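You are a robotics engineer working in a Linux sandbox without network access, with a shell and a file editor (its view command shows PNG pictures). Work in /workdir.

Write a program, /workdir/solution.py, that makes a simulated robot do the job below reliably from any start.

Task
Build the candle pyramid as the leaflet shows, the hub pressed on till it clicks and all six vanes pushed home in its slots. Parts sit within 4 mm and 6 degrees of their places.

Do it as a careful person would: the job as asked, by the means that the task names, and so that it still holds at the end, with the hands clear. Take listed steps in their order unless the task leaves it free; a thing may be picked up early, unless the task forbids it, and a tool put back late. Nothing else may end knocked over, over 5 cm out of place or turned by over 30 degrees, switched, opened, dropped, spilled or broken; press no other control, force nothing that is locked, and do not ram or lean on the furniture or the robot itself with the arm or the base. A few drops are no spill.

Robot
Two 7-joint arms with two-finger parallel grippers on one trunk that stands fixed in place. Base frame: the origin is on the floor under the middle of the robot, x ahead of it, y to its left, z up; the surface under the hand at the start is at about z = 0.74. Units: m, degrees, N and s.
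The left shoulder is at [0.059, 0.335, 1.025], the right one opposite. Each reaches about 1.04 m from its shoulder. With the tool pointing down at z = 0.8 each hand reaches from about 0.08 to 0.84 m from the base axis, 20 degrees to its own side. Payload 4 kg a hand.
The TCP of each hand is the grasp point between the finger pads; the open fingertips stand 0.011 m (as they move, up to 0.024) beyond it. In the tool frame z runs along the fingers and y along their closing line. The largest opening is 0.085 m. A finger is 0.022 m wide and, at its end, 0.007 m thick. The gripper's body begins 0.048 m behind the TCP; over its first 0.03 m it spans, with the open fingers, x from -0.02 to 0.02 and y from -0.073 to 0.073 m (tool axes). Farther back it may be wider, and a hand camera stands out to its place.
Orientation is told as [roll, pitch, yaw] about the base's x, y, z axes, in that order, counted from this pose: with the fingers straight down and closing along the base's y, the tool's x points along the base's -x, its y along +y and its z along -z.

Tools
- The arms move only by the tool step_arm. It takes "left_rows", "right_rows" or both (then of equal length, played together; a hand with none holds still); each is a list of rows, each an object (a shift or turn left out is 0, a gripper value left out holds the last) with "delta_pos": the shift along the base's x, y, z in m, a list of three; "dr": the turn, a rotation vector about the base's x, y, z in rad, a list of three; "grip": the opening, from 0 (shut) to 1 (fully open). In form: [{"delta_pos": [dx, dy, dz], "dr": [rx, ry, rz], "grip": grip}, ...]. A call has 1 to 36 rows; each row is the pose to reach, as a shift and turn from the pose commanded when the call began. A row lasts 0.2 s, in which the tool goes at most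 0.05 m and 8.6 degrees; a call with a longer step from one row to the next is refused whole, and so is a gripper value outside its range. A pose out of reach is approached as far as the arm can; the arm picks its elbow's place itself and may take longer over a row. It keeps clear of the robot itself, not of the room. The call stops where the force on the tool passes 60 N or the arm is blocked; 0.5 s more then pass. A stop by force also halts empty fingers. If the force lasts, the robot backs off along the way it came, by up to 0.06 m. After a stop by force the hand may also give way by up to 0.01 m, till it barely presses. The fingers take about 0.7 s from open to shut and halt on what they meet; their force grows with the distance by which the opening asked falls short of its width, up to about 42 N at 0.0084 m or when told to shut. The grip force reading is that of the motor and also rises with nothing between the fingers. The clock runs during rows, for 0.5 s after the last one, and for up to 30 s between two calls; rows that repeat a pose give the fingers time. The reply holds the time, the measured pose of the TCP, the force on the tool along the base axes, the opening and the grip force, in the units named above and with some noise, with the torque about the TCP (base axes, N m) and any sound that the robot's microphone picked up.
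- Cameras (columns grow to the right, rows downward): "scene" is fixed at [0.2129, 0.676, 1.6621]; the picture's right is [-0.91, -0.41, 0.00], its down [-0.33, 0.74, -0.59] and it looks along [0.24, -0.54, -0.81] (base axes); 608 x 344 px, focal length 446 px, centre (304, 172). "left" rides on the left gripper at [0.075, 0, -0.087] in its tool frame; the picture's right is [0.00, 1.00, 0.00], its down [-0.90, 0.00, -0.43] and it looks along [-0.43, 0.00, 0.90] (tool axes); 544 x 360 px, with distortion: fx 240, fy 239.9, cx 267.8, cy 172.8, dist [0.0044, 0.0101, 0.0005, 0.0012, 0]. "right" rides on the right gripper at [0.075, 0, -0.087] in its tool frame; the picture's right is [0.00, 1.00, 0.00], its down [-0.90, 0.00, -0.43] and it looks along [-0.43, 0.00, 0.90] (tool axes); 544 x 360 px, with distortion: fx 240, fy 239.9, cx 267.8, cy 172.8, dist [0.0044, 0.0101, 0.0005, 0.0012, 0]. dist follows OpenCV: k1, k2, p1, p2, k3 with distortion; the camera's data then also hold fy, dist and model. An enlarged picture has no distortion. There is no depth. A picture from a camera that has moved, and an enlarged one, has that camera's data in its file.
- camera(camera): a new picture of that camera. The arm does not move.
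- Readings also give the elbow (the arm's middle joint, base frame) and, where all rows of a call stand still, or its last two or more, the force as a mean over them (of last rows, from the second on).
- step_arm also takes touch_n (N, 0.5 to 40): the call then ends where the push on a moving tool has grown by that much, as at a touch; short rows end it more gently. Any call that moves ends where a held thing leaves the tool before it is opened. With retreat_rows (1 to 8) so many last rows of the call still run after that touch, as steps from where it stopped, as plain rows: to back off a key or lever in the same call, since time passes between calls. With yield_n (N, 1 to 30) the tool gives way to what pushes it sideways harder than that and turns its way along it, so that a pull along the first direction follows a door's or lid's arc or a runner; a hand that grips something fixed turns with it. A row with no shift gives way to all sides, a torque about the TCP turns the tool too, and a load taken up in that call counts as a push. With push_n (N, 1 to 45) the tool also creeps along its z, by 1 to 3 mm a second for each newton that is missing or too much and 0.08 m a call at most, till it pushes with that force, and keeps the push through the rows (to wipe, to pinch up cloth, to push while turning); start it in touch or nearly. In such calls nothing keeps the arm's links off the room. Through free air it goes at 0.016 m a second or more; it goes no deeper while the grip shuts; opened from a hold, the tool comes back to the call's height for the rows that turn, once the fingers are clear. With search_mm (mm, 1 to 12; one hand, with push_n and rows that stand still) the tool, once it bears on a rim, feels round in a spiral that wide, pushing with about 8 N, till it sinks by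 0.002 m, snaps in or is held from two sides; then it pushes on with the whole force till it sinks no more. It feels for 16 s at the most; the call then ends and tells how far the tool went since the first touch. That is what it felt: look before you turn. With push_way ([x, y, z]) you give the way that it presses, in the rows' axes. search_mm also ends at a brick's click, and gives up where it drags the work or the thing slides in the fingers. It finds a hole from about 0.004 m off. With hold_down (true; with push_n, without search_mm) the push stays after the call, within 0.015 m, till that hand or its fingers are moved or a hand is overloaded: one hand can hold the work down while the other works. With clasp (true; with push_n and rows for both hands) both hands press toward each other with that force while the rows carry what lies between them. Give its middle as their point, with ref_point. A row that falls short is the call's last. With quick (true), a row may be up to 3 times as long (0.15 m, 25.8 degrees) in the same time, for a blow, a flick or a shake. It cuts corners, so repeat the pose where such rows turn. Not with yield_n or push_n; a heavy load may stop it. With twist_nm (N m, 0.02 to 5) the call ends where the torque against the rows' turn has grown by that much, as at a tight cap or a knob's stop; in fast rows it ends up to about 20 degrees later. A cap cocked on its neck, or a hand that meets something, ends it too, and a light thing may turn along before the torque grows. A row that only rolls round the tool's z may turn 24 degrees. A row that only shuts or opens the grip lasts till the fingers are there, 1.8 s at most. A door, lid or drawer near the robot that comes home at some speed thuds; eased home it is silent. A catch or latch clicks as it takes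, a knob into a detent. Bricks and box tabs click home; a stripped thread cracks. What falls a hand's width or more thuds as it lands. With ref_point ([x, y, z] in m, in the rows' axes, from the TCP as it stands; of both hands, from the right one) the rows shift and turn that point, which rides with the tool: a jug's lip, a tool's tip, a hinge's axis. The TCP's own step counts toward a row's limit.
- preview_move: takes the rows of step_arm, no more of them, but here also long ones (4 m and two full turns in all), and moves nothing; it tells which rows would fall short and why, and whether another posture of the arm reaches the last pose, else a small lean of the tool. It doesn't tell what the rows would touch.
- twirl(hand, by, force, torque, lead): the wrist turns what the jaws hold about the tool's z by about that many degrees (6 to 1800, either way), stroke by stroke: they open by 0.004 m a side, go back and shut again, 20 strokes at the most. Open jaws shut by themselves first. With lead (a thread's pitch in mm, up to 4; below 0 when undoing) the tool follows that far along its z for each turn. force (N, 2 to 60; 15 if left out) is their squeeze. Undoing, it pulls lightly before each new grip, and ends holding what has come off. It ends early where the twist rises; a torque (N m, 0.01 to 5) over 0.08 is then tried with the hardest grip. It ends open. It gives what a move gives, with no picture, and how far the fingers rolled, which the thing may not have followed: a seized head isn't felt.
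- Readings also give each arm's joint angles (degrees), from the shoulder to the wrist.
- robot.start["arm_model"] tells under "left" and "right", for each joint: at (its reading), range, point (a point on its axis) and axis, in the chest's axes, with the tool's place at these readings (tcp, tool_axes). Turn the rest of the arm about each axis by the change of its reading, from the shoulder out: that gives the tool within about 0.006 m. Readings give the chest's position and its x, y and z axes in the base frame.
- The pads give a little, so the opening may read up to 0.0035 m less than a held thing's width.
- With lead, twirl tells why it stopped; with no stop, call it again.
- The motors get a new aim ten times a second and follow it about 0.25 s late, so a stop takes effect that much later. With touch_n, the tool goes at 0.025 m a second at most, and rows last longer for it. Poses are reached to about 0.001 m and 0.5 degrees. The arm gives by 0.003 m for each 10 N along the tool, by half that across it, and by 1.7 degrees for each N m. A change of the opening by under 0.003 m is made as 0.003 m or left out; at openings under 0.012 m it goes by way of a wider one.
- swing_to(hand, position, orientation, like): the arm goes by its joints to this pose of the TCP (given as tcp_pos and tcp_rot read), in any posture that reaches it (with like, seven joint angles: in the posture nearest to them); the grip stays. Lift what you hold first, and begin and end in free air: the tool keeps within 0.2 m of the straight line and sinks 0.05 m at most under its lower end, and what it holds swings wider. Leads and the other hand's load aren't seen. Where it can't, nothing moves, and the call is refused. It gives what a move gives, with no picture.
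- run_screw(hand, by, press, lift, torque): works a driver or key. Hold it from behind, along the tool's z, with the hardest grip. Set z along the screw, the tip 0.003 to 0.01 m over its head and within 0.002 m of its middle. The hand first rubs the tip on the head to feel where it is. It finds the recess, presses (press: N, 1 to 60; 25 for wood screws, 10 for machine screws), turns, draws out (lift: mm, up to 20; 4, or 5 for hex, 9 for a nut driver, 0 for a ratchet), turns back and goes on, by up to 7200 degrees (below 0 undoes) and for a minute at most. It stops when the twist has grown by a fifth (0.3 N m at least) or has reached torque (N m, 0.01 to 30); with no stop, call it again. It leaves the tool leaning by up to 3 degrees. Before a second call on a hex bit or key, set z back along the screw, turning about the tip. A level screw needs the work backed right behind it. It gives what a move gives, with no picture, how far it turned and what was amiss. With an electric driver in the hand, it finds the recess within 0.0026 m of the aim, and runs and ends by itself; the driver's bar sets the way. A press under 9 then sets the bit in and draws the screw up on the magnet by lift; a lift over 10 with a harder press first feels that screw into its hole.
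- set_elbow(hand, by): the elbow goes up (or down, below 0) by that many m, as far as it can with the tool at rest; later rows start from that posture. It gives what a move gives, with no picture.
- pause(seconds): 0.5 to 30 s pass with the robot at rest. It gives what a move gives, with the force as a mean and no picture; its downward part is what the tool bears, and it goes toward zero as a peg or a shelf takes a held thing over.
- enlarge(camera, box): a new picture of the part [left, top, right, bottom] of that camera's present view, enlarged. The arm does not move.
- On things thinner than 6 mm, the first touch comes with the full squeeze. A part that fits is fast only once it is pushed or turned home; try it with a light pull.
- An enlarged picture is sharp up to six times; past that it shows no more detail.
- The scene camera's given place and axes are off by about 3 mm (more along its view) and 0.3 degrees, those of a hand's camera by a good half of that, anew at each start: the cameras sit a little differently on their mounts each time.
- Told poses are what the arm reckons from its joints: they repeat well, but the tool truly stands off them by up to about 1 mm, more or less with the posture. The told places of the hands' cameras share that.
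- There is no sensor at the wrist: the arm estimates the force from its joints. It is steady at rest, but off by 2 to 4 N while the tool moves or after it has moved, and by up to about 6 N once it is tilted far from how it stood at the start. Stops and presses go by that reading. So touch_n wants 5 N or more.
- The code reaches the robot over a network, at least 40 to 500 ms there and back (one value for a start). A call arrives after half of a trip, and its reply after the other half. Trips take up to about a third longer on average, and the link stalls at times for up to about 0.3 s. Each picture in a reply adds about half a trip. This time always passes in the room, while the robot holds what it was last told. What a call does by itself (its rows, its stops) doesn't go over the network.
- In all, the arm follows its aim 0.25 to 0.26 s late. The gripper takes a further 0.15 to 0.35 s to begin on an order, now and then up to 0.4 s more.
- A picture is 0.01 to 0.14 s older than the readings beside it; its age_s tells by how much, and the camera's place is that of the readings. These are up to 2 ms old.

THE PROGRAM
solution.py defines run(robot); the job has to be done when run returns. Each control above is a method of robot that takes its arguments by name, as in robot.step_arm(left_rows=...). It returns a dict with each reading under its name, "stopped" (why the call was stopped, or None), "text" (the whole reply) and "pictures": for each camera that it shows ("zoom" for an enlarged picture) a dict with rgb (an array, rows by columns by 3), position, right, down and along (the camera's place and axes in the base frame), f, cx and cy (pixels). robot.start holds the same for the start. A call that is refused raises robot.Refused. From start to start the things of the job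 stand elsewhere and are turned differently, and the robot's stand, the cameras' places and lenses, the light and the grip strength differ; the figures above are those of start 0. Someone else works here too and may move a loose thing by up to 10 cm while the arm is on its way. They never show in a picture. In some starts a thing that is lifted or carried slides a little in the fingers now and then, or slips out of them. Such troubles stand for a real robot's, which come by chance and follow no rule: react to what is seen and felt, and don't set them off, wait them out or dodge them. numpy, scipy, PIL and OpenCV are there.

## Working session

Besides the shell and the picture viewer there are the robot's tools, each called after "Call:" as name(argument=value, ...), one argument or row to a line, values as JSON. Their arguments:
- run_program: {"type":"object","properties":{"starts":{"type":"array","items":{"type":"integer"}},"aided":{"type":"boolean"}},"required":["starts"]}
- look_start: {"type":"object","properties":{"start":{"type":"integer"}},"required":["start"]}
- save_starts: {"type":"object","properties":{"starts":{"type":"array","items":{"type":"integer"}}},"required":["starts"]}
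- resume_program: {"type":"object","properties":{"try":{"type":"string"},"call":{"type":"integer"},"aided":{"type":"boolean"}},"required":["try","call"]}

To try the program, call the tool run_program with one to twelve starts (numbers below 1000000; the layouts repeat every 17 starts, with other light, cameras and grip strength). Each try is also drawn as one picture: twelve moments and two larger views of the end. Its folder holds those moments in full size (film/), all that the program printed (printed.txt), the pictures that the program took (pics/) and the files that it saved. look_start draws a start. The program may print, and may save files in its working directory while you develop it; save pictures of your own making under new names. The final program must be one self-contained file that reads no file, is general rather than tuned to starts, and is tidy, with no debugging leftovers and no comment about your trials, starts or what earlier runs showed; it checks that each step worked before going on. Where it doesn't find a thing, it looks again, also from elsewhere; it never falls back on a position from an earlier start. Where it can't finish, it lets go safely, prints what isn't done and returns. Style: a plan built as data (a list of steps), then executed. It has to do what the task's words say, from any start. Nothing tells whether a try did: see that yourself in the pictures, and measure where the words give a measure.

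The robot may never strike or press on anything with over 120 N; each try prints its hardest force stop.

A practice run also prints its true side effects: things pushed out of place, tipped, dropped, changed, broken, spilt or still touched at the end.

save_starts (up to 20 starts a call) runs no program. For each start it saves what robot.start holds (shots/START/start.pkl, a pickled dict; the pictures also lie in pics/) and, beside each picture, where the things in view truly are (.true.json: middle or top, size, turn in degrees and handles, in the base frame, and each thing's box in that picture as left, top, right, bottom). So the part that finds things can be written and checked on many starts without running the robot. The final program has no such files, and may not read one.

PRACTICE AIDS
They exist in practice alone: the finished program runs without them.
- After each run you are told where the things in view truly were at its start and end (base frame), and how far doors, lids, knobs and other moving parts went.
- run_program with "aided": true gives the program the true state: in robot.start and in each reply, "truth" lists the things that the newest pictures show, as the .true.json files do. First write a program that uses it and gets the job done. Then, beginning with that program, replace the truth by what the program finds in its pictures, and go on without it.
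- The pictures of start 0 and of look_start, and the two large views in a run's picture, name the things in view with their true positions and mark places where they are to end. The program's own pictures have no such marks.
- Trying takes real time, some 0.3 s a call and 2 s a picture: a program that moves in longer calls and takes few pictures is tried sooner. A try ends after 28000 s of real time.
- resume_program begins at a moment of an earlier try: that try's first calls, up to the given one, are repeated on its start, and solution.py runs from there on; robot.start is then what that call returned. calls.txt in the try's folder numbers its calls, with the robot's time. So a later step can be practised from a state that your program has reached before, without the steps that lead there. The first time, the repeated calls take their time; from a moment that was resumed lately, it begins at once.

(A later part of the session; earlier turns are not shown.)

```bash
cd /workdir; cat dev/lr.sh dev/lg.sh; for s in 26 28 29 30 33 35; do echo "== $s"; grep -E "vane rel|TRY|TROUBLE" runs/024_start$s/log.txt | grep -E "vane|TRY|hub" | cut -c1-110 | head -40; done
```

```text
#!/bin/bash
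# lr.sh RUN FROM TO [width]: log lines of these calls, with moves
awk -v a=$2 -v b=$3 '{n=substr($1,2)+0; if (n>=a && n<=b) print}' /workdir/runs/$1/log.txt | sed -E 's/ [0-9]+s c[0-9]+\]/]/; s/ q \[[-0-9 ]*\]//; s/views \[[0-9, ]*\] //; s/ +/ /g; s/\[ /[/g; s/step_arm //; s/the force on the tool changed.*/TOUCH/; s/, / /g' | cut -c1-${4:-150}
#!/bin/bash
# lg.sh RUN [from-pattern] : condensed log
grep -v '\] \. ' /workdir/runs/$1/log.txt | grep -v '^  ' | grep -v '^$' | sed -n "/${2:-===== STEP}/,\$p" | sed -E 's/ c[0-9]+\]/]/; s/views \[[0-9, ]*\] //; s/ +/ /g; s/\[ /[/g' | cut -c1-${3:-150}
== 26
[473 876s c64] TRY 0.0 [20.59 -0.22 -0.16]
[481 882s c64] vane rel [ 8.6  -0.09  0.19] [0.08 0.78 0.47] 0.69
[492 894s c65] vane rel [-0.08 -0.06  0.04] [ 0.75 -0.61  0.24] 0.77
[520 937s c69] TRY 0.0 [20.91  0.15  0.49]
[529 945s c69] vane rel [ 8.24 -0.35 -0.06] [ 0.14 -0.28 -0.06] 0.68
[542 958s c69] vane rel [-0.12 -0.35 -0.44] [ 0.77 -0.23  0.97] 0.68
[575 1009s c72] TRY 0.0 [20.47 -0.2   0.44]
[582 1015s c72] vane rel [14.86 -0.42  0.21] [-0.1   0.51 -0.61] 0.67
[588 1019s c72] TRY 1.2 [20.01  0.3   0.81]
[595 1025s c73] vane rel [ 8.28 -0.08  0.09] [ 0.27 -0.32  0.47] 0.68
[607 1037s c73] vane rel [ 0.02 -0.23 -0.11] [ 0.79 -1.17  0.84] 0.64
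[646 1098s c80] TRY 0.0 [20.53  0.23  0.08]
[654 1105s c81] vane rel [14.46 -0.17  0.35] [-0.21  0.36 -0.84] 0.69
[666 1117s c81] vane rel [ 0.04 -0.27 -0.4 ] [ 0.29 -1.8  -0.12] 0.65
[703 1176s c84] TRY 0.0 [20.89 -0.   -0.27]
[712 1184s c84] vane rel [ 8.63 -0.17 -0.05] [-0.04  0.02 -0.46] 0.68
[723 1195s c84] vane rel [ 1.67 -0.18 -0.26] [ 0.89 -0.66 -0.04] 0.67
[732 1204s c85] TROUBLE the vane is not at its slot | in standing_out < push_home < slot_in < carry_out < work
[758 1258s c86] TROUBLE the vane is not where it seemed to be | in inspect < fetch < carry_out < work < run < 
[779 1299s c88] TROUBLE no grasp of the vane is free | in fetch < carry_out < work < run < run < <module> < _r
[791 1325s c89] TROUBLE the vane is not where it seemed to be | in inspect < fetch < carry_out < work < run < 
[818 1376s c91] TROUBLE the vane is not where it seemed to be | in inspect < fetch < carry_out < work < run < 
[850 1446s c94] TROUBLE the vane is not where it seemed to be | in inspect < fetch < carry_out < work < run < 
== 28
[380 819s c72] TROUBLE the hub is not where it was | in grasp < _logged_grasp < fetch < carry_out < work < run
[444 933s c80] TRY 0.0 [20.4   0.23  0.22]
[451 940s c81] vane rel [13.06 -0.17  0.48] [-1.26 -0.03 -0.52] 0.80
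[466 958s c81] vane rel [1.24 0.05 0.51] [-0.53 -0.33 -0.62] 0.76
[483 978s c81] vane rel [-0.87  0.41  0.77] [ 1.28  1.65 -0.06] 0.65
[498 1011s c82] TROUBLE the hub is not where it was | in gauge_hub < gauge_rotor < take_knob < slot_in < carry
[542 1082s c84] TRY 0.0 [20.3  0.4  0.5]
[549 1090s c84] vane rel [12.59  0.07  0.34] [-0.67  0.36  0.05] 0.76
[562 1106s c85] vane rel [5.67 0.46 0.79] [ 0.08  1.01 -1.92] 0.73
[579 1126s c85] vane rel [-0.8   0.37 -0.31] [ 0.72  1.55 -0.34] 0.70
[594 1159s c86] TROUBLE the hub is not where it was | in gauge_hub < gauge_rotor < take_knob < slot_in < carry
[626 1215s c88] TRY 0.0 [19.85  0.22  0.1 ]
[633 1222s c88] vane rel [13.91 -0.24  0.1 ] [-0.14  1.04  0.24] 0.78
[647 1240s c88] vane rel [ 0.62 -0.01 -0.21] [ 0.03 -0.48 -0.54] 0.82
[655 1249s c89] vane rel [ 0.61  0.76 -1.02] [0.8  5.51 4.34] 0.62
[670 1282s c90] TROUBLE the hub is not where it was | in gauge_hub < gauge_rotor < take_knob < slot_in < carry
[717 1353s c91] TRY 0.0 [21.15  0.28  0.19]
[725 1361s c92] vane rel [14.76 -0.15  0.38] [-0.04  0.79 -1.09] 0.78
[743 1378s c92] TRY 1.2 [20.9  -0.75  0.94]
[749 1384s c93] vane rel [16.81  0.12  1.46] [-0.2  -0.33 -0.08] 0.78
[761 1396s c93] TRY -1.2 [20.96  0.54 -1.06]
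[767 1402s c93] vane rel [16.67 -0.41 -0.55] [-0.37 -0.26 -0.14] 0.79
[773 1407s c93] TRY 0.0 [20.62 -0.04 -0.36]
[779 1414s c94] vane rel [15.58 -0.42  0.24] [-0.41  0.19 -0.52] 0.79
[788 1422s c94] TRY 2.2 [20.64 -0.41  2.35]
[794 1428s c94] vane rel [16.84 -0.28  2.08] [ 0.18 -0.78 -0.28] 0.79
[806 1439s c95] TRY -2.2 [20.21  0.02 -1.93]
[812 1446s c95] vane rel [16.42 -0.39 -2.07] [-0.11 -0.21 -0.09] 0.78
[812 1446s c95] TROUBLE the vane does not go into its slot | in find_slot < slot_in < carry_out < work < run <
[838 1493s c100] TRY 0.0 [20.25 -0.01  0.14]
[845 1500s c100] vane rel [15.67 -0.49  0.4 ] [-0.07  0.35 -0.88] 0.77
[851 1506s c100] TRY 1.2 [20.71 -0.22  1.85]
[857 1512s c101] vane rel [15.51 -0.02  0.53] [ 0.01 -0.35 -0.1 ] 0.77
[869 1524s c101] TRY -1.2 [20.54  0.09 -1.64]
[875 1530s c101] vane rel [16.54 -0.46 -0.53] [-0.51  0.31  0.19] 0.73
[878 1532s c101] TRY 0.0 [20.9   0.21 -0.38]
[884 1538s c102] vane rel [15.76 -0.43  0.28] [ 0.16 -0.48 -0.04] 0.74
[890 1544s c102] TRY 2.2 [19.94  0.16  2.14]
[896 1550s c102] vane rel [17.09 -0.34  1.99] [ 0.2  -0.51 -0.23] 0.73
[902 1556s c103] TRY -2.2 [20.59 -0.33 -2.73]
== 29
[376 747s c111] TRY 0.0 [20.54 -0.46  0.64]
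[385 757s c111] vane rel [ 7.83 -0.55 -0.04] [0.05 0.38 0.17] 0.76
[399 772s c111] vane rel [ 1.03 -0.46 -0.24] [ 0.8  -1.02  0.47] 0.68
[408 781s c112] vane rel [-0.33  0.16 -0.52] [2.1  2.71 6.17] 0.35
[439 832s c113] TRY 0.0 [19.94 -0.1   0.01]
[446 838s c113] vane rel [ 9.48 -0.52 -0.1 ] [ 0.32 -0.24 -0.15] 0.76
[459 852s c114] vane rel [ 0.24 -0.17 -0.47] [ 0.35 -1.82  0.  ] 0.79
[503 916s c115] TRY 0.0 [20.32 -0.77 -0.08]
[511 923s c116] vane rel [15.27 -0.38  0.35] [ 0.43  0.32 -0.41] 0.65
[528 937s c116] TRY 1.2 [20.51 -0.08  1.16]
[535 943s c117] vane rel [14.84 -0.35  0.77] [-0.92  0.09  0.31] 0.64
[552 957s c117] TRY -1.2 [20.24 -0.2  -1.69]
[558 962s c117] vane rel [16.7  -0.48  0.35] [0.67 0.9  0.18] 0.61
[576 977s c118] TRY 0.0 [20.4  -0.24 -0.08]
[583 984s c118] vane rel [14.26 -0.5   0.16] [ 0.17 -0.6   0.02] 0.65
[601 1003s c119] vane rel [ 0.74 -0.03 -0.05] [ 0.63 -1.09 -0.15] 0.65
[623 1027s c119] TROUBLE the hub is not where it was | in gauge_hub < sight_hub < standing_out < push_home < s
[666 1129s c123] TROUBLE the vane is not where it seemed to be | in inspect < fetch < carry_out < work < run <
[685 1167s c124] TROUBLE the vane is not where it seemed to be | in inspect < fetch < carry_out < work < run <
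[699 1195s c125] TROUBLE no vane is to be seen | in locate < spot < take_stock < carry_out < work < run < run 
[715 1229s c126] TROUBLE no vane is to be seen | in locate < spot < take_stock < carry_out < work < run < run 
== 30
[410 862s c89] TRY 0.0 [20.15 -0.42  0.27]
[417 870s c89] vane rel [16.67 -0.4  -0.28] [-0.37  0.1  -0.22] 0.63
[423 876s c89] TRY 1.2 [19.99  0.18  1.07]
[429 883s c90] vane rel [16.85 -0.27  0.33] [0.2  0.2  0.21] 0.61
[435 889s c90] TRY -1.2 [20.6  -0.58 -1.55]
[441 895s c90] vane rel [16.53  0.43 -1.35] [-2.38 -0.55  0.83] 0.55
[453 909s c94] TRY 0.0 [20.07  0.34 -0.04]
[459 918s c94] vane rel [14.68  0.36 -0.4 ] [1.14 1.19 0.17] 0.58
[469 927s c96] TRY 2.2 [20.84 -0.01  1.92]
[475 936s c97] vane rel [17.77  0.17  1.58] [0.74 0.23 0.29] 0.52
[493 957s c100] TRY -2.2 [20.92 -0.29 -2.28]
[499 964s c101] vane rel [15.54  0.7  -0.87] [-0.73  1.07  0.38] 0.53
[499 964s c101] TROUBLE the vane does not go into its slot | in find_slot < slot_in < carry_out < work < run <
[536 1019s c102] TRY 0.0 [20.57  0.24 -0.31]
[543 1026s c102] vane rel [16.65 -0.12  0.  ] [ 0.15 -0.19 -0.73] 0.59
[548 1031s c102] TRY 1.2 [20.57 -0.1   1.38]
[554 1038s c103] vane rel [16.89  0.16  0.37] [-0.04 -0.24 -0.26] 0.61
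[560 1044s c103] TRY -1.2 [20.06 -0.16 -0.8 ]
[566 1050s c103] vane rel [16.71  0.33 -1.15] [0.08 0.16 0.28] 0.63
[572 1056s c103] TRY 0.0 [20.87  0.01 -0.1 ]
[578 1063s c104] vane rel [16.7  -0.09  0.09] [ 0.11 -0.44 -0.1 ] 0.60
[582 1067s c104] TRY 2.2 [20.05 -0.29  1.77]
[589 1074s c104] vane rel [9.62 0.04 1.41] [ 0.11 -0.89  0.25] 0.61
[603 1092s c105] vane rel [-1.59  0.42  1.04] [-0.38 -1.34  0.18] 0.66
[634 1148s c108] TRY 0.0 [20.51  0.48  0.6 ]
[642 1158s c108] vane rel [14.76  0.    0.36] [-0.3  -0.13 -0.28] 0.61
[648 1164s c109] TRY 1.2 [19.91 -0.14  0.87]
[655 1172s c109] vane rel [14.48  0.11  0.61] [ 0.6  -0.03  0.02] 0.63
[670 1191s c109] vane rel [2.8  0.27 1.1 ] [ 0.77 -0.23  0.21] 0.57
[691 1217s c110] TROUBLE the hub is not where it was | in gauge_hub < sight_hub < standing_out < push_home < s
[717 1271s c112] TROUBLE no vane is to be seen | in locate < spot < take_stock < carry_out < work < run < run 
[750 1350s c113] TROUBLE the vane is not where it seemed to be | in inspect < fetch < carry_out < work < run <
[770 1390s c114] TROUBLE no vane is to be seen | in locate < spot < take_stock < carry_out < work < run < run 
[786 1420s c114] TROUBLE no vane is to be seen | in locate < spot < take_stock < carry_out < work < run < run 
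[812 1474s c116] TROUBLE the vane is not where it seemed to be | in inspect < fetch < carry_out < work < run <
== 33
[318 661s c79] TROUBLE the hub is not in the fingers | in check_hold < fetch < carry_out < work < run < run < 
[396 830s c111] TRY 0.0 [20.62 -0.43  0.2 ]
[404 838s c111] vane rel [ 8.82 -0.36 -0.22] [ 0.28 -0.15 -0.42] 0.72
[416 852s c112] vane rel [ 0.27 -0.3  -0.62] [-0.13 -1.59  0.08] 0.61
[461 920s c113] TRY 0.0 [20.18 -0.56 -0.03]
[469 928s c114] vane rel [ 9.65 -0.45  0.03] [ 0.11  0.2  -0.27] 0.74
[482 944s c114] vane rel [ 0.58 -1.21 -0.77] [-0.06 -2.24  5.68] 0.57
[515 1002s c115] TRY 0.0 [20.04  0.36 -0.26]
[523 1011s c116] vane rel [ 9.04 -0.06 -0.05] [-0.17 -0.01  0.08] 0.69
[536 1026s c116] vane rel [ 0.12 -0.29 -0.47] [ 0.3  -0.65  0.75] 0.63
[569 1087s c121] TROUBLE the hub is not where it was | in gauge_hub < sight_hub < find_slot < slot_in < carry_
[609 1160s c125] TRY 0.0 [20.19 -0.18 -0.33]
[617 1169s c125] vane rel [11.64  0.21  0.36] [-0.08  0.2  -0.44] 0.87
[632 1187s c126] vane rel [-0.04 -0.05 -0.47] [ 0.18 -1.07  0.27] 0.84
[669 1246s c127] TRY 0.0 [20.03 -0.02  0.09]
[677 1255s c128] vane rel [ 8.65 -0.38  0.08] [ 0.65  0.18 -0.17] 0.62
[691 1271s c128] vane rel [ 0.34 -0.2  -0.38] [ 1.07 -1.03  1.31] 0.66
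[737 1344s c135] TRY 0.0 [20.45  0.23  0.54]
[745 1353s c135] vane rel [ 8.27 -0.06  0.22] [ 0.27 -0.47 -0.7 ] 0.85
[758 1368s c135] vane rel [ 4.16 -0.1   0.27] [-0.36 -1.43 -2.15] 0.74
[775 1388s c135] TROUBLE the hub is not where it was | in gauge_hub < sight_hub < standing_out < push_home < s
[813 1478s c138] TROUBLE the vane is not where it seemed to be | in inspect < fetch < carry_out < work < run <
[834 1528s c139] TROUBLE the vane is not where it seemed to be | in inspect < fetch < carry_out < work < run <
[861 1582s c141] TROUBLE the vane is not where it seemed to be | in inspect < fetch < carry_out < work < run <
== 35
[344 735s c55] TROUBLE the hub is not in the fingers | in check_hold < grasp < _logged_grasp < fetch < carry_o
[435 900s c63] TRY 0.0 [19.89  0.86 -0.48]
[443 910s c63] vane rel [6.15 0.39 0.27] [-0.14 -0.84 -1.73] 0.63
[457 927s c63] vane rel [-1.26  0.19  0.76] [-0.23 -1.53 -0.05] 0.66
[492 987s c65] TRY 0.0 [20.47 -0.25  0.31]
[500 996s c65] vane rel [9.55 0.56 0.6 ] [-0.15  0.44 -0.33] 0.60
[514 1015s c66] vane rel [-0.55  0.38  0.75] [-0.28 -0.79  0.26] 0.58
[542 1066s c67] TRY 0.0 [20.35  0.32 -0.17]
[550 1075s c68] vane rel [14.78 -0.09  0.4 ] [-0.3   0.06 -0.43] 0.63
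[556 1081s c68] TRY 1.2 [21.03  0.16  1.21]
[564 1090s c68] vane rel [10.09 -0.05  0.3 ] [-0.67 -0.46  0.39] 0.65
[578 1108s c69] vane rel [-0.33 -0.05 -0.24] [ 0.7  -0.32  0.86] 0.65
[609 1162s c70] TRY 0.0 [20.71  0.58 -0.45]
[616 1170s c71] vane rel [16.7   0.15 -0.31] [0.44 1.24 0.03] 0.65
[622 1176s c71] TRY 1.2 [19.99  0.05  1.11]
[629 1184s c71] vane rel [10.19  0.02  0.52] [-0.23 -0.57  0.02] 0.63
[643 1201s c72] vane rel [ 1.15  0.02 -0.33] [ 0.54 -0.46  0.5 ] 0.67
[652 1212s c72] TROUBLE the vane is not at its slot | in standing_out < push_home < slot_in < carry_out < work
[673 1259s c73] TROUBLE no vane is to be seen | in locate < spot < take_stock < carry_out < work < run < run <
[703 1320s c74] TROUBLE the vane is not where it seemed to be | in inspect < fetch < carry_out < work < run < 
[718 1353s c75] TROUBLE no vane is to be seen | in locate < spot < take_stock < carry_out < work < run < run <
[737 1396s c75] TROUBLE no vane is to be seen | in locate < spot < take_stock < carry_out < work < run < run <
[753 1428s c76] TROUBLE no vane is to be seen | in locate < spot < take_stock < carry_out < work < run < run <
[769 1459s c77] TROUBLE no vane is to be seen | in locate < spot < take_stock < carry_out < work < run < run <
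```

```bash
cd /workdir; dev/lr.sh 024_start29 576 623 140 | grep -v "^\[[0-9]*\] fit"
```

```text
[576] find_in_hand[1] vane q 0.60 n 250 moved [-0.03 0.13 0.03] [0.04 0.01 0.05] -> [488.96 32.64 962.37] tilt 45.0@98 yaw -172.0
[576] TRY 0.0 [20.4 -0.24 -0.08]
[576] press 10.9 mm 0.0 N side 0.0 hub [1.8 1.2 1.6]
[577] . left 2 [0.5208 0.0381 0.9977] [0.5 -0.1 -82.2] F [0.2 -2.1 0.5] w 0.0181 
[577] . right 2 [0.4042 0.0053 0.977] [-44.6 4.2 -176.7] F [-0.2 0.1 0.2] w 0.0032 
[577] press 7.2 mm 1.1 N side 0.5 hub [0.7 0.8 0.9]
[578] . left 2 [0.521 0.0381 0.9978] [0.5 0.0 -82.2] F [2.9 -0.1 -0.2] w 0.0181 
[578] . right 2 [0.4045 0.0052 0.9774] [-44.6 4.1 -176.7] F [-4.3 -1.5 1.2] w 0.0032 
[578] press 7.1 mm 5.4 N side 1.7 hub [0.9 0.8 1. ]
[579] . left 2 [0.5227 0.0386 0.998] [0.1 0.0 -82.1] F [5.1 1.0 -0.7] w 0.0181 
[579] . right 2 [0.4059 0.0054 0.9766] [-44.9 4.6 -176.1] F [-7.7 -3.3 1.3] w 0.0029 
[579] press 7.5 mm 9.0 N side 2.7 hub [2.6 1.3 1.2]
[580] . left 2 [0.5205 0.0383 0.9983] [0.6 -0.3 -82.4] F [8.2 0.6 -0.8] w 0.0181 
[580] . right 2 [0.4071 0.0072 0.9771] [-44.8 3.8 -176.4] F [-10.7 -2.1 1.7] w 0.0029 
[580] press 3.8 mm 11.8 N side 2.1 hub [0.4 1. 1.5]
[581] . left 5 [0.5206 0.0382 0.9986] [0.5 -0.4 -82.5] F [1.1 -2.4 1.4] w 0.0181 
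[581] . right 5 [0.407 0.0073 0.9776] [-44.8 3.7 -176.4] F [-0.8 1.3 -1.1] w 0.0029 
[581] eased [-1.7 1.2 -0.8] [1.1 -2.4 1.4] [0.5 0.9 1.8]
[583] vane rel [14.26 -0.5 0.16] [0.17 -0.6 0.02] 0.65
[583] press 18.3 mm 0.0 N side 0.0 hub [0.5 0.9 1.8]
[584] . left 2 [0.5214 0.0387 0.998] [0.4 -0.4 -82.4] F [3.4 -2.5 1.5] w 0.0181 
[584] . right 2 [0.4078 0.0076 0.9768] [-44.8 3.8 -176.4] F [-3.2 0.0 0.3] w 0.0029 
[584] press 18.3 mm 2.6 N side 1.7 hub [1.3 1.4 1.2]
[585] . left 2 [0.5218 0.0388 0.9982] [0.6 -0.2 -82.4] F [6.4 -0.6 0.1] w 0.0181 
[585] . right 2 [0.4082 0.008 0.9773] [-44.8 3.6 -176.4] F [-6.6 -2.3 1.1] w 0.0032 
[585] press 18.2 mm 6.2 N side 3.5 hub [1.7 1.5 1.4]
[586] . left 2 [0.5225 0.0391 0.9971] [0.8 -0.2 -82.6] F [9.1 0.7 0.2] w 0.0181 
[586] . right 2 [0.4091 0.0087 0.9767] [-44.8 3.5 -176.1] F [-10.7 -3.3 1.3] w 0.0032 
[586] press 18.0 mm 10.4 N side 4.0 hub [2.4 1.8 0.3]
[587] . left 2 [0.5204 0.037 0.9975] [1.1 -0.3 -82.4] F [11.1 0.9 -0.7] w 0.0181 
[587] . right 2 [0.4104 0.0094 0.9758] [-44.6 3.4 -175.8] F [-11.8 -0.8 0.1] w 0.0029 
[587] press 14.2 mm 11.2 N side 1.3 hub [0.3 -0.3 0.7]
[588] . left 2 [0.5211 0.0359 0.9982] [1.0 -0.4 -82.3] F [12.4 -0.6 0.0] w 0.0181 
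[588] . right 2 [0.411 0.0085 0.9765] [-44.8 3.5 -176.0] F [-15.3 0.7 0.1] w 0.0032 
[588] press 14.3 mm 14.4 N side 1.9 hub [1. -1.4 1.4]
[589] . left 2 [0.5212 0.0362 0.9987] [0.9 -0.8 -82.1] F [15.5 -3.1 -1.1] w 0.0181 
[589] . right 2 [0.4114 0.0074 0.9766] [-45.0 3.5 -175.6] F [-17.1 3.0 -0.9] w 0.0032 
[589] press 14.2 mm 15.9 N side 4.0 hub [1.1 -1.1 1.9]
[590] . left 2 [0.5217 0.0371 0.999] [0.7 -0.6 -82.5] F [18.4 -4.0 -1.4] w 0.0181 
[590] . right 2 [0.4122 0.0076 0.9775] [-44.6 3.7 -176.1] F [-18.3 2.8 0.0] w 0.0032 
[590] press 14.0 mm 17.1 N side 4.1 hub [1.6 -0.2 2.2]
[591] . left 2 [0.5184 0.0382 0.999] [0.8 -0.4 -82.7] F [14.4 -1.5 -1.7] w 0.0181 
[591] . right 2 [0.4208 0.0045 0.9783] [-45.0 4.1 -177.2] F [-12.1 -0.6 0.6] w 0.0032 
[591] press 2.8 mm 11.5 N side 1.7 hub [-1.7 0.9 2.2]
[592] . left 2 [0.5208 0.0406 0.9978] [0.2 0.0 -82.8] F [15.2 2.4 -2.3] w 0.0181 
[592] . right 2 [0.4227 0.0081 0.9784] [-44.6 3.6 -177.0] F [-14.2 -5.8 1.0] w 0.0029 
[592] press 3.1 mm 14.3 N side 5.6 hub [0.7 3.3 1. ]
[593] . left 2 [0.5211 0.0389 0.9977] [0.4 -0.2 -82.4] F [16.7 5.3 -3.3] w 0.0181 
[593] . right 2 [0.4232 0.0111 0.977] [-44.7 2.8 -176.7] F [-18.8 -6.8 2.3] w 0.0032 
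[593] press 2.3 mm 18.9 N side 6.5 hub [1. 1.6 0.9]
[594] . left 2 [0.5215 0.0379 0.9983] [0.6 -0.2 -82.1] F [18.4 6.3 -2.2] w 0.0181 
[594] . right 2 [0.4241 0.0097 0.9767] [-44.7 3.4 -176.1] F [-21.6 -7.0 1.9] w 0.0032 
[594] press 1.8 mm 21.7 N side 6.1 hub [1.4 0.6 1.5]
[595] . left 2 [0.5216 0.0372 0.9993] [1.0 -0.6 -82.4] F [19.9 5.7 -2.7] w 0.0181 
[595] . right 2 [0.4246 0.0093 0.9767] [-44.9 3.7 -176.2] F [-23.2 -5.5 0.2] w 0.0032 
[595] press 1.4 mm 23.1 N side 3.9 hub [1.5 -0.1 2.5]
[596] . left 2 [0.5211 0.0368 1.0009] [0.8 -0.6 -82.5] F [21.4 4.7 -1.9] w 0.0181 
[596] . right 2 [0.4249 0.0094 0.9781] [-44.9 3.6 -176.1] F [-23.6 -5.9 -1.3] w 0.0032 
[596] press 0.5 mm 23.6 N side 4.0 hub [1. -0.5 4.1]
[597] . left 5 [0.5206 0.0369 1.0002] [0.9 -0.6 -82.4] F [-0.6 -0.7 -0.6] w 0.0181 
[597] . right 5 [0.4244 0.0087 0.9773] [-44.8 3.4 -176.4] F [-1.7 -0.3 -1.4] w 0.0032 
[597] eased [-0.9 -1.6 -0.3] [-0.6 -0.7 -0.6] [0.5 -0.4 3.4]
[598] . right 1 0.15294117647058825 [0.4245 0.0089 0.9781] [-44.6 3.9 -176.3] F [-0.9 -1.4 0.1] w 0.0127 
[599] . right 6 [0.3606 0.0 0.978] [-44.6 3.9 -176.4] F [0.5 1.1 0.1] w 0.0127 
[601] vane rel [0.74 -0.03 -0.05] [0.63 -1.09 -0.15] 0.65
[602] . right 1 0.0 [0.3608 0.0002 0.9779] [-44.6 3.9 -176.3] F [0.5 1.0 0.1] w 0.0 
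[603] . right 3 [0.3833 0.0024 0.9772] [-44.4 4.3 -176.3] F [0.4 0.6 -1.5] w 0.0 
[604] . right 6 {'touch_n': 5} [0.394 0.0045 0.9795] [-44.9 4.4 -176.6] F [-1.7 2.6 0.6] w 0.0 
[604] press 6.3 mm 0.0 N side 0.0 hub [1.6 0.1 2.6]
[605] . left 2 [0.5211 0.0381 0.9987] [1.0 -0.7 -82.3] F [3.6 -1.2 -5.1] w 0.0181 
[605] . right 2 [0.3939 0.0055 0.9781] [-44.9 4.2 -176.4] F [-5.3 2.3 1.8] w 0.0 
[605] press 5.8 mm 3.6 N side 1.2 hub [1. 0.8 1.9]
[606] . left 2 [0.5213 0.0385 0.9987] [1.0 -0.7 -82.1] F [6.3 -0.9 -5.3] w 0.0181 
[606] . right 2 [0.3943 0.0057 0.9781] [-44.6 4.0 -176.5] F [-10.0 0.4 2.4] w 0.0 
[606] press 5.6 mm 8.5 N side 2.2 hub [1.2 1.2 1.9]
[607] . left 2 [0.5222 0.0382 0.9987] [1.4 -0.4 -82.3] F [9.2 -0.6 -6.7] w 0.0181 
[607] . right 2 [0.396 0.0058 0.9766] [-44.4 4.1 -176.5] F [-10.9 -0.4 1.1] w 0.0 
[607] press 4.8 mm 9.5 N side 1.9 hub [2.1 0.9 1.9]
[608] . left 2 [0.5216 0.0377 0.9996] [1.1 -0.3 -81.8] F [11.6 1.4 -6.2] w 0.0181 
[608] . right 2 [0.3979 0.0051 0.9773] [-44.5 4.4 -176.5] F [-12.2 -0.2 1.3] w 0.0 
[608] press 2.3 mm 10.8 N side 1.6 hub [1.5 0.4 2.8]
[609] . left 2 [0.522 0.0381 0.9998] [0.9 -0.7 -82.3] F [13.6 1.6 -6.1] w 0.0181 
[609] . right 2 [0.3982 0.005 0.9777] [-44.5 4.2 -176.4] F [-14.5 -0.8 1.1] w 0.0 
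[609] press 2.5 mm 13.1 N side 1.8 hub [1.9 0.8 3. ]
[610] . left 2 [0.5219 0.0389 1.0009] [1.3 -0.8 -82.4] F [17.5 2.4 -5.7] w 0.0181 
[610] . right 2 [0.3985 0.0061 0.9781] [-44.5 4.0 -176.5] F [-18.4 -2.9 2.1] w 0.0 
[610] press 2.0 mm 17.3 N side 3.7 hub [1.8 1.6 4.1]
[611] . left 2 [0.522 0.0388 1.0017] [1.1 -0.5 -81.9] F [20.2 4.2 -5.1] w 0.0181 
[611] . right 2 [0.3984 0.0063 0.9789] [-44.6 4.2 -176.7] F [-21.0 -5.3 2.2] w 0.0 
[611] press 2.2 mm 20.1 N side 5.6 hub [1.9 1.5 4.9]
[612] . left 2 [0.5222 0.0379 1.0028] [1.1 -0.4 -82.2] F [22.5 5.1 -3.4] w 0.0181 
[612] . right 2 [0.3985 0.0059 0.9802] [-44.6 4.0 -176.5] F [-24.1 -5.3 1.3] w 0.0 
[612] press 2.2 mm 23.2 N side 5.1 hub [2.1 0.6 6. ]
[613] . left 2 [0.5218 0.0379 1.0035] [1.1 -0.8 -81.7] F [26.2 4.9 -3.5] w 0.0181 
[613] . right 2 [0.3984 0.005 0.9808] [-44.6 4.4 -176.4] F [-28.4 -5.3 1.4] w 0.0 
[613] press 2.0 mm 27.5 N side 4.5 hub [1.7 0.6 6.7]
[614] . left 2 [0.522 0.038 1.0044] [1.0 -0.6 -82.1] F [28.1 5.1 -2.2] w 0.0181 
[614] . right 2 [0.3986 0.0051 0.9817] [-44.6 4.2 -176.2] F [-31.4 -5.1 0.7] w 0.0 
[614] press 2.0 mm 30.4 N side 3.9 hub [1.9 0.7 7.6]
[615] . left 2 [0.521 0.0381 1.0061] [1.0 -0.7 -82.1] F [29.3 5.4 -0.5] w 0.0181 
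[615] . right 2 [0.3974 0.0061 0.9835] [-44.5 3.9 -176.6] F [-31.8 -6.6 -1.8] w 0.0 
[615] press 2.1 mm 31.0 N side 5.8 hub [0.9 0.8 9.3]
[616] . left 2 [0.5207 0.0368 1.0063] [0.9 -0.7 -82.1] F [29.4 5.3 -0.2] w 0.0181 
[616] . right 2 [0.3968 0.0059 0.9847] [-44.9 4.2 -176.3] F [-33.5 -5.2 -2.3] w 0.0 
[616] press 2.3 mm 32.5 N side 4.6 hub [0.6 -0.5 9.5]
[617] . left 2 [0.52 0.0367 1.0056] [0.9 -0.3 -82.3] F [29.9 4.7 0.2] w 0.0181 
[617] . right 2 [0.3966 0.0043 0.9849] [-44.5 3.6 -176.0] F [-31.7 -5.1 -1.1] w 0.0 
[617] press 2.0 mm 30.7 N side 4.1 hub [-0.1 -0.6 8.8]
[618] . left 2 [0.5199 0.0367 1.0053] [0.9 -0.3 -82.3] F [29.9 4.8 0.0] w 0.0181 
[618] . right 2 [0.3963 0.0042 0.9847] [-44.7 4.2 -176.5] F [-32.2 -5.6 -1.0] w 0.0 
[618] press 2.2 mm 31.3 N side 4.5 hub [-0.2 -0.6 8.5]
[619] . left 2 [0.5202 0.0367 1.0046] [1.3 -0.2 -82.5] F [0.8 -1.2 -1.9] w 0.0181 stopped in row 2 (right hand): the arm was blocked (hand o
[619] . right 2 [0.3965 0.0048 0.9846] [-44.6 3.9 -176.1] F [-0.2 0.3 -2.0] w 0.0 stopped in row 2 (right hand): the arm was blocked (hand o
[620] . left 5 [0.5374 0.0454 1.0099] [3.3 -0.3 -81.5] F [-1.2 -2.1 -1.5] w 0.0184 
[620] . right 5 [0.3645 0.0088 0.9799] [-44.8 0.4 -172.9] F [1.2 0.1 -0.6] w 0.0 
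[620] eased [2.9 -2.5 -1.2] [-1.2 -2.1 -1.5] [17.3 8.1 13.1]
[621] . right 2 [0.3505 0.0072 0.98] [-44.7 0.4 -172.9] F [-0.8 0.7 -1.0] w 0.0 
[623] TROUBLE the hub is not where it was | in gauge_hub < sight_hub < standing_out < push_home < slot_in <
```

```bash
cd /workdir; cat dev/vt.py; for s in 26 33 35; do echo "== $s"; python3 dev/vt.py 024_start$s | cut -c1-330; done
```

```text
import re,sys
for r in sys.argv[1:]:
  out=[]
  for l in open(f'/workdir/runs/{r}/log.txt'):
    b=l.split('] ',1)[-1]
    n=[float(x) for x in re.findall(r'-?\d+\.?\d*',b)]
    if b.startswith('vane rel'): out.append('('+' '.join('%.1f'%x for x in n[:3])+')')
    elif b.startswith('press'): out.append('%.0f:%.0f'%(n[0],n[1]))
    elif b.startswith(('TROUBLE','TRY','seat y','=====')): out.append('\n'+b[:50].strip())
  print(' '.join(out)[:6000])
== 26

===== STEP turntable 
===== STEP tree 
===== STEP skep 
===== STEP post 
===== STEP post 
===== STEP post 
===== STEP post 
===== STEP cross 
===== STEP candle 
TROUBLE the base is not where it was | in sight < 
===== STEP candle 
TROUBLE the base is not where it was | in sight < 
===== STEP candle 
===== STEP candle 
TROUBLE the base is not where it was | in sight < 
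===== STEP candle 
===== STEP candle 
===== STEP candle 
===== STEP hub 
===== STEP vane 
TRY 0.0 [20.59 -0.22 -0.16] 11:0 8:0 7:3 5:4 5:8 -1:6 (8.6 -0.1 0.2) 13:0 13:1 13:6 13:11 12:15 11:18 -1:12 (-0.1 -0.1 0.0) 
===== STEP vane 
TRY 0.0 [20.91  0.15  0.49] 11:0 9:0 7:3 6:7 3:7 2:9 -2:9 (8.2 -0.3 -0.1) 12:0 13:4 12:7 11:9 9:12 9:16 6:19 3:18 -6:14 (-0.1 -0.3 -0.4) 
===== STEP vane 
TRY 0.0 [20.47 -0.2   0.44] 11:0 8:0 6:4 5:7 5:11 (14.9 -0.4 0.2) 
TRY 1.2 [20.01  0.3   0.81] 10:0 7:3 6:4 3:6 -1:6 (8.3 -0.1 0.1) 12:0 12:3 12:6 11:10 11:14 9:18 4:17 -2:14 (0.0 -0.2 -0.1) 
===== STEP vane 
TRY 0.0 [20.53  0.23  0.08] 11:0 8:1 7:3 6:6 5:10 5:15 (14.5 -0.2 0.3) 18:0 18:6 13:4 12:6 11:10 11:13 9:17 -0:12 (0.0 -0.3 -0.4) 
===== STEP vane 
TRY 0.0 [20.89 -0.   -0.27] 11:0 8:0 7:3 7:6 4:8 1:10 -1:8 (8.6 -0.2 -0.1) 13:0 13:4 12:7 11:12 11:17 8:18 -1:14 (1.7 -0.2 -0.3) 10:0 7:0 4:0 1:-0 
TROUBLE the vane is not at its slot | in standing_ 
===== STEP vane 
TROUBLE the vane is not where it seemed to be | in 
===== STEP vane 
TROUBLE no grasp of the vane is free | in fetch < 
===== STEP vane 
TROUBLE the vane is not where it seemed to be | in 
===== STEP vane 
TROUBLE the vane is not where it seemed to be | in 
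TROUBLE the left hand finds no way out | in park < 
===== STEP vane 
TROUBLE the vane is not where it seemed to be | in
== 33

===== STEP turntable 
===== STEP tree 
===== STEP skep 
===== STEP post 
===== STEP post 
===== STEP post 
===== STEP post 
===== STEP cross 
===== STEP candle 
===== STEP candle 
===== STEP candle 
===== STEP candle 
===== STEP hub 
TROUBLE the hub is not in the fingers | in check_h 
===== STEP hub 
===== STEP vane 
TRY 0.0 [20.62 -0.43  0.2 ] 11:0 7:1 7:4 5:6 2:6 -1:6 (8.8 -0.4 -0.2) 13:0 13:4 12:8 12:11 12:15 11:20 10:23 -2:14 (0.3 -0.3 -0.6) 
===== STEP vane 
TRY 0.0 [20.18 -0.56 -0.03] 11:0 8:-1 6:4 5:6 1:6 -0:5 (9.7 -0.5 0.0) 14:0 14:3 12:5 11:10 11:14 10:18 10:22 7:23 -4:15 (0.6 -1.2 -0.8) 
===== STEP vane 
TRY 0.0 [20.04  0.36 -0.26] 11:0 7:-2 7:4 4:6 2:6 -1:4 (9.0 -0.1 -0.1) 13:0 13:2 12:6 11:11 11:15 10:19 9:21 5:21 -3:19 (0.1 -0.3 -0.5) 
===== STEP vane 
TROUBLE the hub is not where it was | in gauge_hub 
===== STEP vane 
TRY 0.0 [20.19 -0.18 -0.33] 11:0 8:-0 6:2 5:4 5:9 5:13 (11.6 0.2 0.4) 16:0 16:6 14:10 9:10 9:12 9:17 8:22 8:27 6:27 2:28 -4:25 (-0.0 -0.1 -0.5) 
===== STEP vane 
TRY 0.0 [20.03 -0.02  0.09] 11:0 8:0 7:4 5:5 3:7 -1:6 (8.7 -0.4 0.1) 13:0 13:3 12:6 12:10 11:14 9:15 8:18 8:21 6:23 -6:14 (0.3 -0.2 -0.4) 
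===== STEP vane 
TRY 0.0 [20.45  0.23  0.54] 11:0 8:-0 6:3 5:5 5:10 -2:6 (8.3 -0.1 0.2) 12:0 12:4 12:7 10:10 9:14 9:19 7:22 3:24 1:24 (4.2 -0.1 0.3) 9:0 9:6 9:12 8:18 8:21 7:22 7:28 2:28 2:32 2:36 3:39 
TROUBLE the hub is not where it was | in gauge_hub 
===== STEP vane 
TROUBLE the vane is not where it seemed to be | in 
TROUBLE the left hand finds no way out | in park < 
TROUBLE the left hand finds no way out | in park < 
TROUBLE the left hand finds no way out | in park < 
===== STEP vane 
TROUBLE the vane is not where it seemed to be | in 
===== STEP vane 
TROUBLE the vane is not where it seemed to be | in
== 35

===== STEP turntable 
===== STEP tree 
===== STEP skep 
===== STEP post 
===== STEP post 
===== STEP post 
===== STEP post 
===== STEP cross 
===== STEP candle 
===== STEP candle 
===== STEP candle 
===== STEP candle 
===== STEP hub 
TROUBLE the hub is not in the fingers | in check_h 
===== STEP hub 
===== STEP vane 
TRY 0.0 [19.89  0.86 -0.48] 10:0 8:2 6:3 5:5 5:10 -4:5 (6.2 0.4 0.3) 10:0 10:2 10:6 8:10 6:14 4:15 4:20 1:20 1:22 1:23 (-1.3 0.2 0.8) 
===== STEP vane 
TRY 0.0 [20.47 -0.25  0.31] 11:0 7:-0 7:3 6:6 5:9 4:13 (9.6 0.6 0.6) 14:0 14:2 14:7 13:11 10:13 9:18 9:22 8:27 3:28 1:28 (-0.6 0.4 0.8) 
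===== STEP vane 
TRY 0.0 [20.35  0.32 -0.17] 11:0 8:0 6:4 6:7 5:9 5:15 (14.8 -0.1 0.4) 
TRY 1.2 [21.03  0.16  1.21] 12:0 7:0 6:3 6:8 4:9 0:11 (10.1 -0.1 0.3) 14:0 14:4 14:8 11:9 8:8 6:13 6:16 4:20 2:22 0:22 (-0.3 -0.1 -0.2) 
===== STEP vane 
TRY 0.0 [20.71  0.58 -0.45] 11:0 7:0 7:4 7:8 7:12 (16.7 0.1 -0.3) 
TRY 1.2 [19.99  0.05  1.11] 10:0 7:1 7:4 2:5 0:6 (10.2 0.0 0.5) 14:0 14:3 11:4 9:5 6:6 6:9 6:13 6:18 5:23 1:23 (1.1 0.0 -0.3) 11:0 6:0 3:1 1:1 
TROUBLE the vane is not at its slot | in standing_ 
===== STEP vane 
TROUBLE no vane is to be seen | in locate < spot < 
===== STEP vane 
TROUBLE the vane is not where it seemed to be | in 
===== STEP vane 
TROUBLE no vane is to be seen | in locate < spot < 
===== STEP vane 
TROUBLE no vane is to be seen | in locate < spot < 
===== STEP vane 
TROUBLE no vane is to be seen | in locate < spot < 
===== STEP vane 
TROUBLE no vane is to be seen | in locate < spot <
```

```bash
cd /workdir; grep -n "VANE\|def vane_solids" -A0 src/s2_shapes.py; sed -n '/def vane_solids/,/^def [a-z_]*(/p' src/s2_shapes.py; for a in "26 723 731" "35 643 651" "28 647 654" "29 399 407" "28 466 470" "33 758 762" "30 670 674"; do set -- $a; echo "== $1"; dev/lr.sh 024_start$1 $2 $3 125 | grep -E "touch_n|vane rel|\. (left|right) [3-9] |\. (left|right) 2 " | grep -v "w 0.01[789]" | head -5; done
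```

```text
18:def vane_solids(frame=np.eye(4)):
--
21:        [(21.3, 11), (96.3, 23.9), (104, 17.9), (VANE_LENGTH, 8)], [(0, 2.9), (3.2, 5.1), (22.3, 5.1)])]
--
28:PEG, TENON, SLOT_DEPTH, POST_LENGTH, VANE_LENGTH, CROSS_TOP = 9.0, 12.0, 18.0, 176.0, 107.0, 11.0
29:POST_ROW, VANE_RACKS = (-96, -32, 32, 96), list(itertools.product((-31, -156), (-97, -144, -191)))
--
74:           for x, y in VANE_RACKS for side in (-4.5, 4.5)]),
--
90:    + [("vane", shift(x * MM, y * MM, 7.5 * MM) @ turn("y", -9.8) @ turn("x", 90)) for x, y in VANE_RACKS],
def vane_solids(frame=np.eye(4)):
    """A vane from the tip of its tang on along x."""
    return [Prism("veneer", mirrored(half), (-1.75, 1.75), frame) for half in (
        [(21.3, 11), (96.3, 23.9), (104, 17.9), (VANE_LENGTH, 8)], [(0, 2.9), (3.2, 5.1), (22.3, 5.1)])]


BASE_TOP, BEARING_TOP, POST_SOCKET_TOP, CUP_TOP = 16.0, 36.0, 30.0, 34.0
POST_CIRCLE, CUP_CIRCLE, FIGURE_CIRCLE = 68.0, 89.0, 30.0
DISC_LOW, DISC_TOP, FIGURE_SOCKET_TOP, SHAFT_TOP = 18.0, 24.0, 34.0, 208.5
HUB_RADIUS, HUB_TOP, KNOB_TOP, SLOT_HEIGHT, SLOT_SLANT = 31.0, 22.2, 48.5, 12.3, 45.0
PEG, TENON, SLOT_DEPTH, POST_LENGTH, VANE_LENGTH, CROSS_TOP = 9.0, 12.0, 18.0, 176.0, 107.0, 11.0
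POST_ROW, VANE_RACKS = (-96, -32, 32, 96), list(itertools.product((-31, -156), (-97, -144, -191)))
SKEP_COILS = (15, 15, 14.8, 14.4, 13.8, 12.8, 11.3, 8.8)
POST_END = [(0, 2.2), (3, 4), (TENON, 4), (TENON, 8.5), (26, 8.5), (29, 6.2), (36, 8.5), (40, 8.5), (47, 7)]

SHAPES = {
    "base": Shape(
        [Lathe("wood", [(0, 110), (BASE_TOP - 3, 110), (BASE_TOP, 108.4)]),
         socket("brass", BASE_TOP, BEARING_TOP, 11, 4.3, (0, 0))]
        + [socket("beech", BASE_TOP, POST_SOCKET_TOP, 11.5, 5.5, at) for at in ring(POST_CIRCLE, 4)]
        + [Lathe("brass", [(BASE_TOP, 15.6), (BASE_TOP + 2, 15.6), (BASE_TOP + 2, 10.2), (CUP_TOP, 10.2)], at,
                 bores=[(CUP_TOP, 8.3)]) for at in ring(CUP_CIRCLE, 4, 45)]),
    "turntable": Shape(
        [Lathe("fir", [(DISC_LOW, 49.7), (DISC_TOP, 49.7)]),
         Lathe("steel", [(0, 1.6), (2, 2.95), (SHAFT_TOP - 2, 2.95), (SHAFT_TOP, 1.6)])]
        + [socket("fir", DISC_TOP, FIGURE_SOCKET_TOP, 11, 4.25, at) for at in ring(FIGURE_CIRCLE, 2)]),
    "tree": Shape(
        [Lathe("leaf", [(33, 7), (40, 14), (49, 16), (59, 13), (65, 4)], smooth=(40, 49, 59, 65)),
         Lathe("bark", [(PEG, 7), (33, 7)]),
         Lathe("peg", [(0, 2), (1.5, 3), (PEG, 3)])]),
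    "skep": Shape(
        [Lathe("straw", [(PEG + 4.375 * (k + half), radius * share) for k, radius in enumerate(SKEP_COILS)
                         for half, share in ((0, 1), (0.5, 0.92))][:-2] + [(39.6, 8.8), (44, 4)]),
         Lathe("peg", [(0, 2), (1.5, 3), (PEG, 3)])]),
    "post": Shape([Lathe("beech", POST_END + [(POST_LENGTH - z, r) for z, r in POST_END[::-1]])]),
    "candle": Shape([Lathe("wax", [(0, 5.7), (1.7, 7), (63, 7), (70, 2.5)], smooth=(63,))]),
    "cross": Shape(
        [block("red", (-59, 59), (-8, 8), (0, CROSS_TOP), turn("z", yaw)) for yaw in (0, 90)]
        + [Lathe("red", [(0, 15), (CROSS_TOP, 15)], bores=[(CROSS_TOP, 6), (0, 6)])]
        + [Lathe("red", [(0, 11.5), (CROSS_TOP, 11.5)], at, bores=[(CROSS_TOP, 6.2), (0, 6.2)])
           for at in ring(POST_CIRCLE, 4)]),
    "hub": Shape(
        [Lathe("maple", [(0, HUB_RADIUS - 1), (1, HUB_RADIUS), (HUB_TOP - 1, HUB_RADIUS), (HUB_TOP, HUB_RADIUS - 1)],
               bores=[(0, 4.3)], smooth=(0, HUB_TOP)),
         Lathe("red", [(HUB_TOP, 8.9), (38, 8.9), (44.3, 5.8), (KNOB_TOP, 1.1)], smooth=(38, 44.3, KNOB_TOP))],
        [block("slot", (-0.2, -0.1), (-5, 5), (-1.4, 1.4), shift(z=0.7 * MM) @ slot_frame(k)) for k in range(6)]),
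    "vane": Shape(vane_solids()),
    "post tray": Shape(
        [block("wood", (-135, 135), (-130, 167), (-15, 0))]
        + [Lathe("wood", [(0, radius), (height, radius)], (x, y)) for x, y, radius, height in
           [(x, 0, 11.5, 13) for x in POST_ROW] + [(x, -85, 12, 9) for x in POST_ROW]
           + [(-71, 104, 16.5, 17), (29, 104, 10, 10), (99, 104, 10, 10)]]),
    "vane tray": Shape(
        [block("wood", (-175, 92), (-210, 88), (-15, 0))]
        + [block("wood", (x - 3.5, x + 3.5), (-14, 14), (0, 10)) for x in (-35, 35)]
        + [block("wood", (x + 24, x + 94), (y + side - 2.5, y + side + 2.5), (0, 9))
           for x, y in VANE_RACKS for side in (-4.5, 4.5)]),
    "leaflet": Shape([Prism("paper", [(0, 0), (200, 0), (148.5, 257)], (-210, 210), turn("x", 90))]),
}

# The leaflet is told by its white margin and the table round it.
LEAFLET_FACE = turn("y", -60)
LEAFLET_MARGIN = Shape(
    [block("paper", (0, 20), (-210, 210), (0, 0.1), LEAFLET_FACE), block("table", (-25, 0), (-235, 235), (0, 0.1))]
    + [block("paper", (20, 200), y, (0, 0.1), LEAFLET_FACE) for y in ((-210, -190), (190, 210))]
    + [block("table", (0, 120), y, (0, 0.1), LEAFLET_FACE) for y in ((-235, -210), (210, 235))])

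# What each tray keeps, and where.
KEPT = {
    "post tray": [("post", shift(x * MM, 0, MM)) for x in POST_ROW]
    + [("candle", shift(x * MM, -85 * MM, 0)) for x in POST_ROW],
    "vane tray": [("cross", shift(0, 0, 10 * MM))]
    + [("vane", shift(x * MM, y * MM, 7.5 * MM) @ turn("y", -9.8) @ turn("x", 90)) for x, y in VANE_RACKS],
}

# The tilts about y at which a loose part comes to rest.
RESTS = {"turntable": (0, 18, 36, 105), "tree": (0, 55, 78, 100), "skep": (0, 98), "post": (0, 90), "candle": (0, 90),
         "cross": (0,), "hub": (0, 90, 135), "vane": (0,)}

# Round parts whose sockets or slots show how they are turned, and after how many degrees these repeat.
TURNS = {kind: (Shape(SHAPES[kind].solids, SHAPES[kind].marks, plain=2), period)
         for kind, period in (("turntable", 180), ("hub", 60))}


# ---------------------------------------------------------------- the hand, in the tool's frame

WIDEST = 0.085


def fingertip(opening):
== 26
[723] vane rel [1.67 -0.18 -0.26] [0.89 -0.66 -0.04] 0.67
[725] . right 3 [0.4593 -0.0805 0.9693] [-52.3 27.2 -127.7] F [0.4 3.7 -1.6] w 0.0 
[726] . right 6 {'touch_n': 5} [0.4614 -0.0721 0.9686] [-52.3 26.9 -127.3] F [0.1 3.7 -0.8] w 0.0 stopped in row 6 (right han
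[727] . right 2 [0.4607 -0.069 0.9689] [-52.2 26.9 -127.3] F [0.4 3.6 -0.8] w 0.0 
[728] . right 2 [0.4614 -0.066 0.9687] [-52.3 26.9 -127.3] F [0.7 3.4 -0.4] w 0.0 
== 35
[643] vane rel [1.15 0.02 -0.33] [0.54 -0.46 0.5 ] 0.67
[645] . right 2 [0.4607 -0.1464 0.9712] [-51.9 25.7 -127.5] F [0.2 0.8 1.4] w 0.0 
[646] . right 6 {'touch_n': 5} [0.4612 -0.1396 0.972] [-51.9 25.7 -127.5] F [-0.3 2.4 1.4] w 0.0 stopped in row 5 (right hand
[647] . right 2 [0.4611 -0.137 0.9702] [-51.9 25.7 -127.5] F [-0.6 1.9 1.8] w 0.0 
[648] . right 2 [0.4596 -0.1334 0.971] [-51.9 25.7 -127.5] F [-0.6 1.8 1.6] w 0.0 
== 28
[647] vane rel [0.62 -0.01 -0.21] [0.03 -0.48 -0.54] 0.82
[649] . right 3 [0.4427 -0.0829 0.972] [-47.3 19.8 -172.0] F [-0.1 -0.1 -2.1] w 0.0 
[650] . right 6 {'touch_n': 5} [0.448 -0.0784 0.9738] [-47.3 19.8 -172.0] F [1.7 -2.2 -3.3] w 0.0 stopped in row 6 (right han
[651] . right 2 [0.4524 -0.0779 0.9721] [-47.3 19.8 -172.0] F [-0.5 0.5 -1.7] w 0.0 
[652] . right 2 [0.4534 -0.0769 0.9727] [-47.6 19.3 -172.1] F [-0.4 2.5 -2.5] w 0.0 
== 29
[399] vane rel [1.03 -0.46 -0.24] [0.8 -1.02 0.47] 0.68
[401] . right 2 [0.3826 -0.0273 0.9727] [-47.6 19.6 -179.6] F [-0.3 -1.4 -0.7] w 0.0 
[402] . right 6 {'touch_n': 5} [0.3938 -0.0232 0.9724] [-47.3 19.4 -179.7] F [0.9 0.6 0.4] w 0.0 
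[403] . right 2 [0.3968 -0.0215 0.9735] [-47.3 19.4 -179.7] F [0.6 0.0 0.1] w 0.0 
[404] . right 2 [0.4005 -0.022 0.9736] [-47.8 19.5 -179.5] F [1.3 0.1 -1.5] w 0.0 
== 28
[466] vane rel [1.24 0.05 0.51] [-0.53 -0.33 -0.62] 0.76
[468] . right 3 [0.4112 -0.0799 0.9722] [-48.2 20.5 -178.4] F [-1.1 -0.9 -0.8] w 0.0 
[469] . right 6 {'touch_n': 5} [0.4148 -0.0772 0.9726] [-48.2 20.5 -178.4] F [0.3 -0.5 0.6] w 0.0 stopped in row 4 (right han
[470] . right 2 [0.418 -0.0775 0.9726] [-47.8 20.2 -178.3] F [-0.8 -0.2 0.8] w 0.0 
== 33
[758] vane rel [4.16 -0.1 0.27] [-0.36 -1.43 -2.15] 0.74
[760] . right 2 [0.4554 -0.0116 0.9712] [-48.9 19.8 -170.1] F [-1.4 0.4 -0.9] w 0.0 
[761] . right 6 {'touch_n': 5} [0.4657 -0.0059 0.9718] [-48.9 19.8 -170.1] F [-3.4 -0.9 0.4] w 0.0 
[762] . right 2 [0.4655 -0.005 0.9717] [-48.5 20.0 -169.8] F [-8.3 -4.2 3.7] w 0.0 
== 30
[670] vane rel [2.8 0.27 1.1 ] [0.77 -0.23 0.21] 0.57
[672] . right 2 [0.4121 -0.1938 0.9723] [-49.3 18.1 -118.0] F [-3.3 -1.3 -0.6] w 0.0 
[673] . right 5 {'touch_n': 5} [0.4132 -0.1877 0.9739] [-48.7 18.3 -117.8] F [-1.0 -1.0 -1.9] w 0.0 stopped in row 5 (right h
[674] . right 2 [0.414 -0.1876 0.9737] [-48.7 18.2 -117.7] F [-3.0 -7.9 1.2] w 0.0 
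```

```bash
cd /workdir; ls runs/024_start26 | grep -v state_ ; ls runs/024_start26/film | head -30; ls runs/024_start26/pics | tail -3; tail -c 1500 runs/024_start26/printed.txt
```

```text
calls.txt
film
film.png
fits.pkl
log.txt
pics
printed.txt
solution.py
00_0s.png
01_35s.png
02_101s.png
03_147s.png
04_242s.png
05_339s.png
06_522s.png
07_734s.png
08_906s.png
09_1061s.png
10_1306s.png
11_1457s.png
906_zoom.png
910_zoom.json
910_zoom.png
Given up: the vane is not where it seemed to be.
Not done: 2 x vane
```

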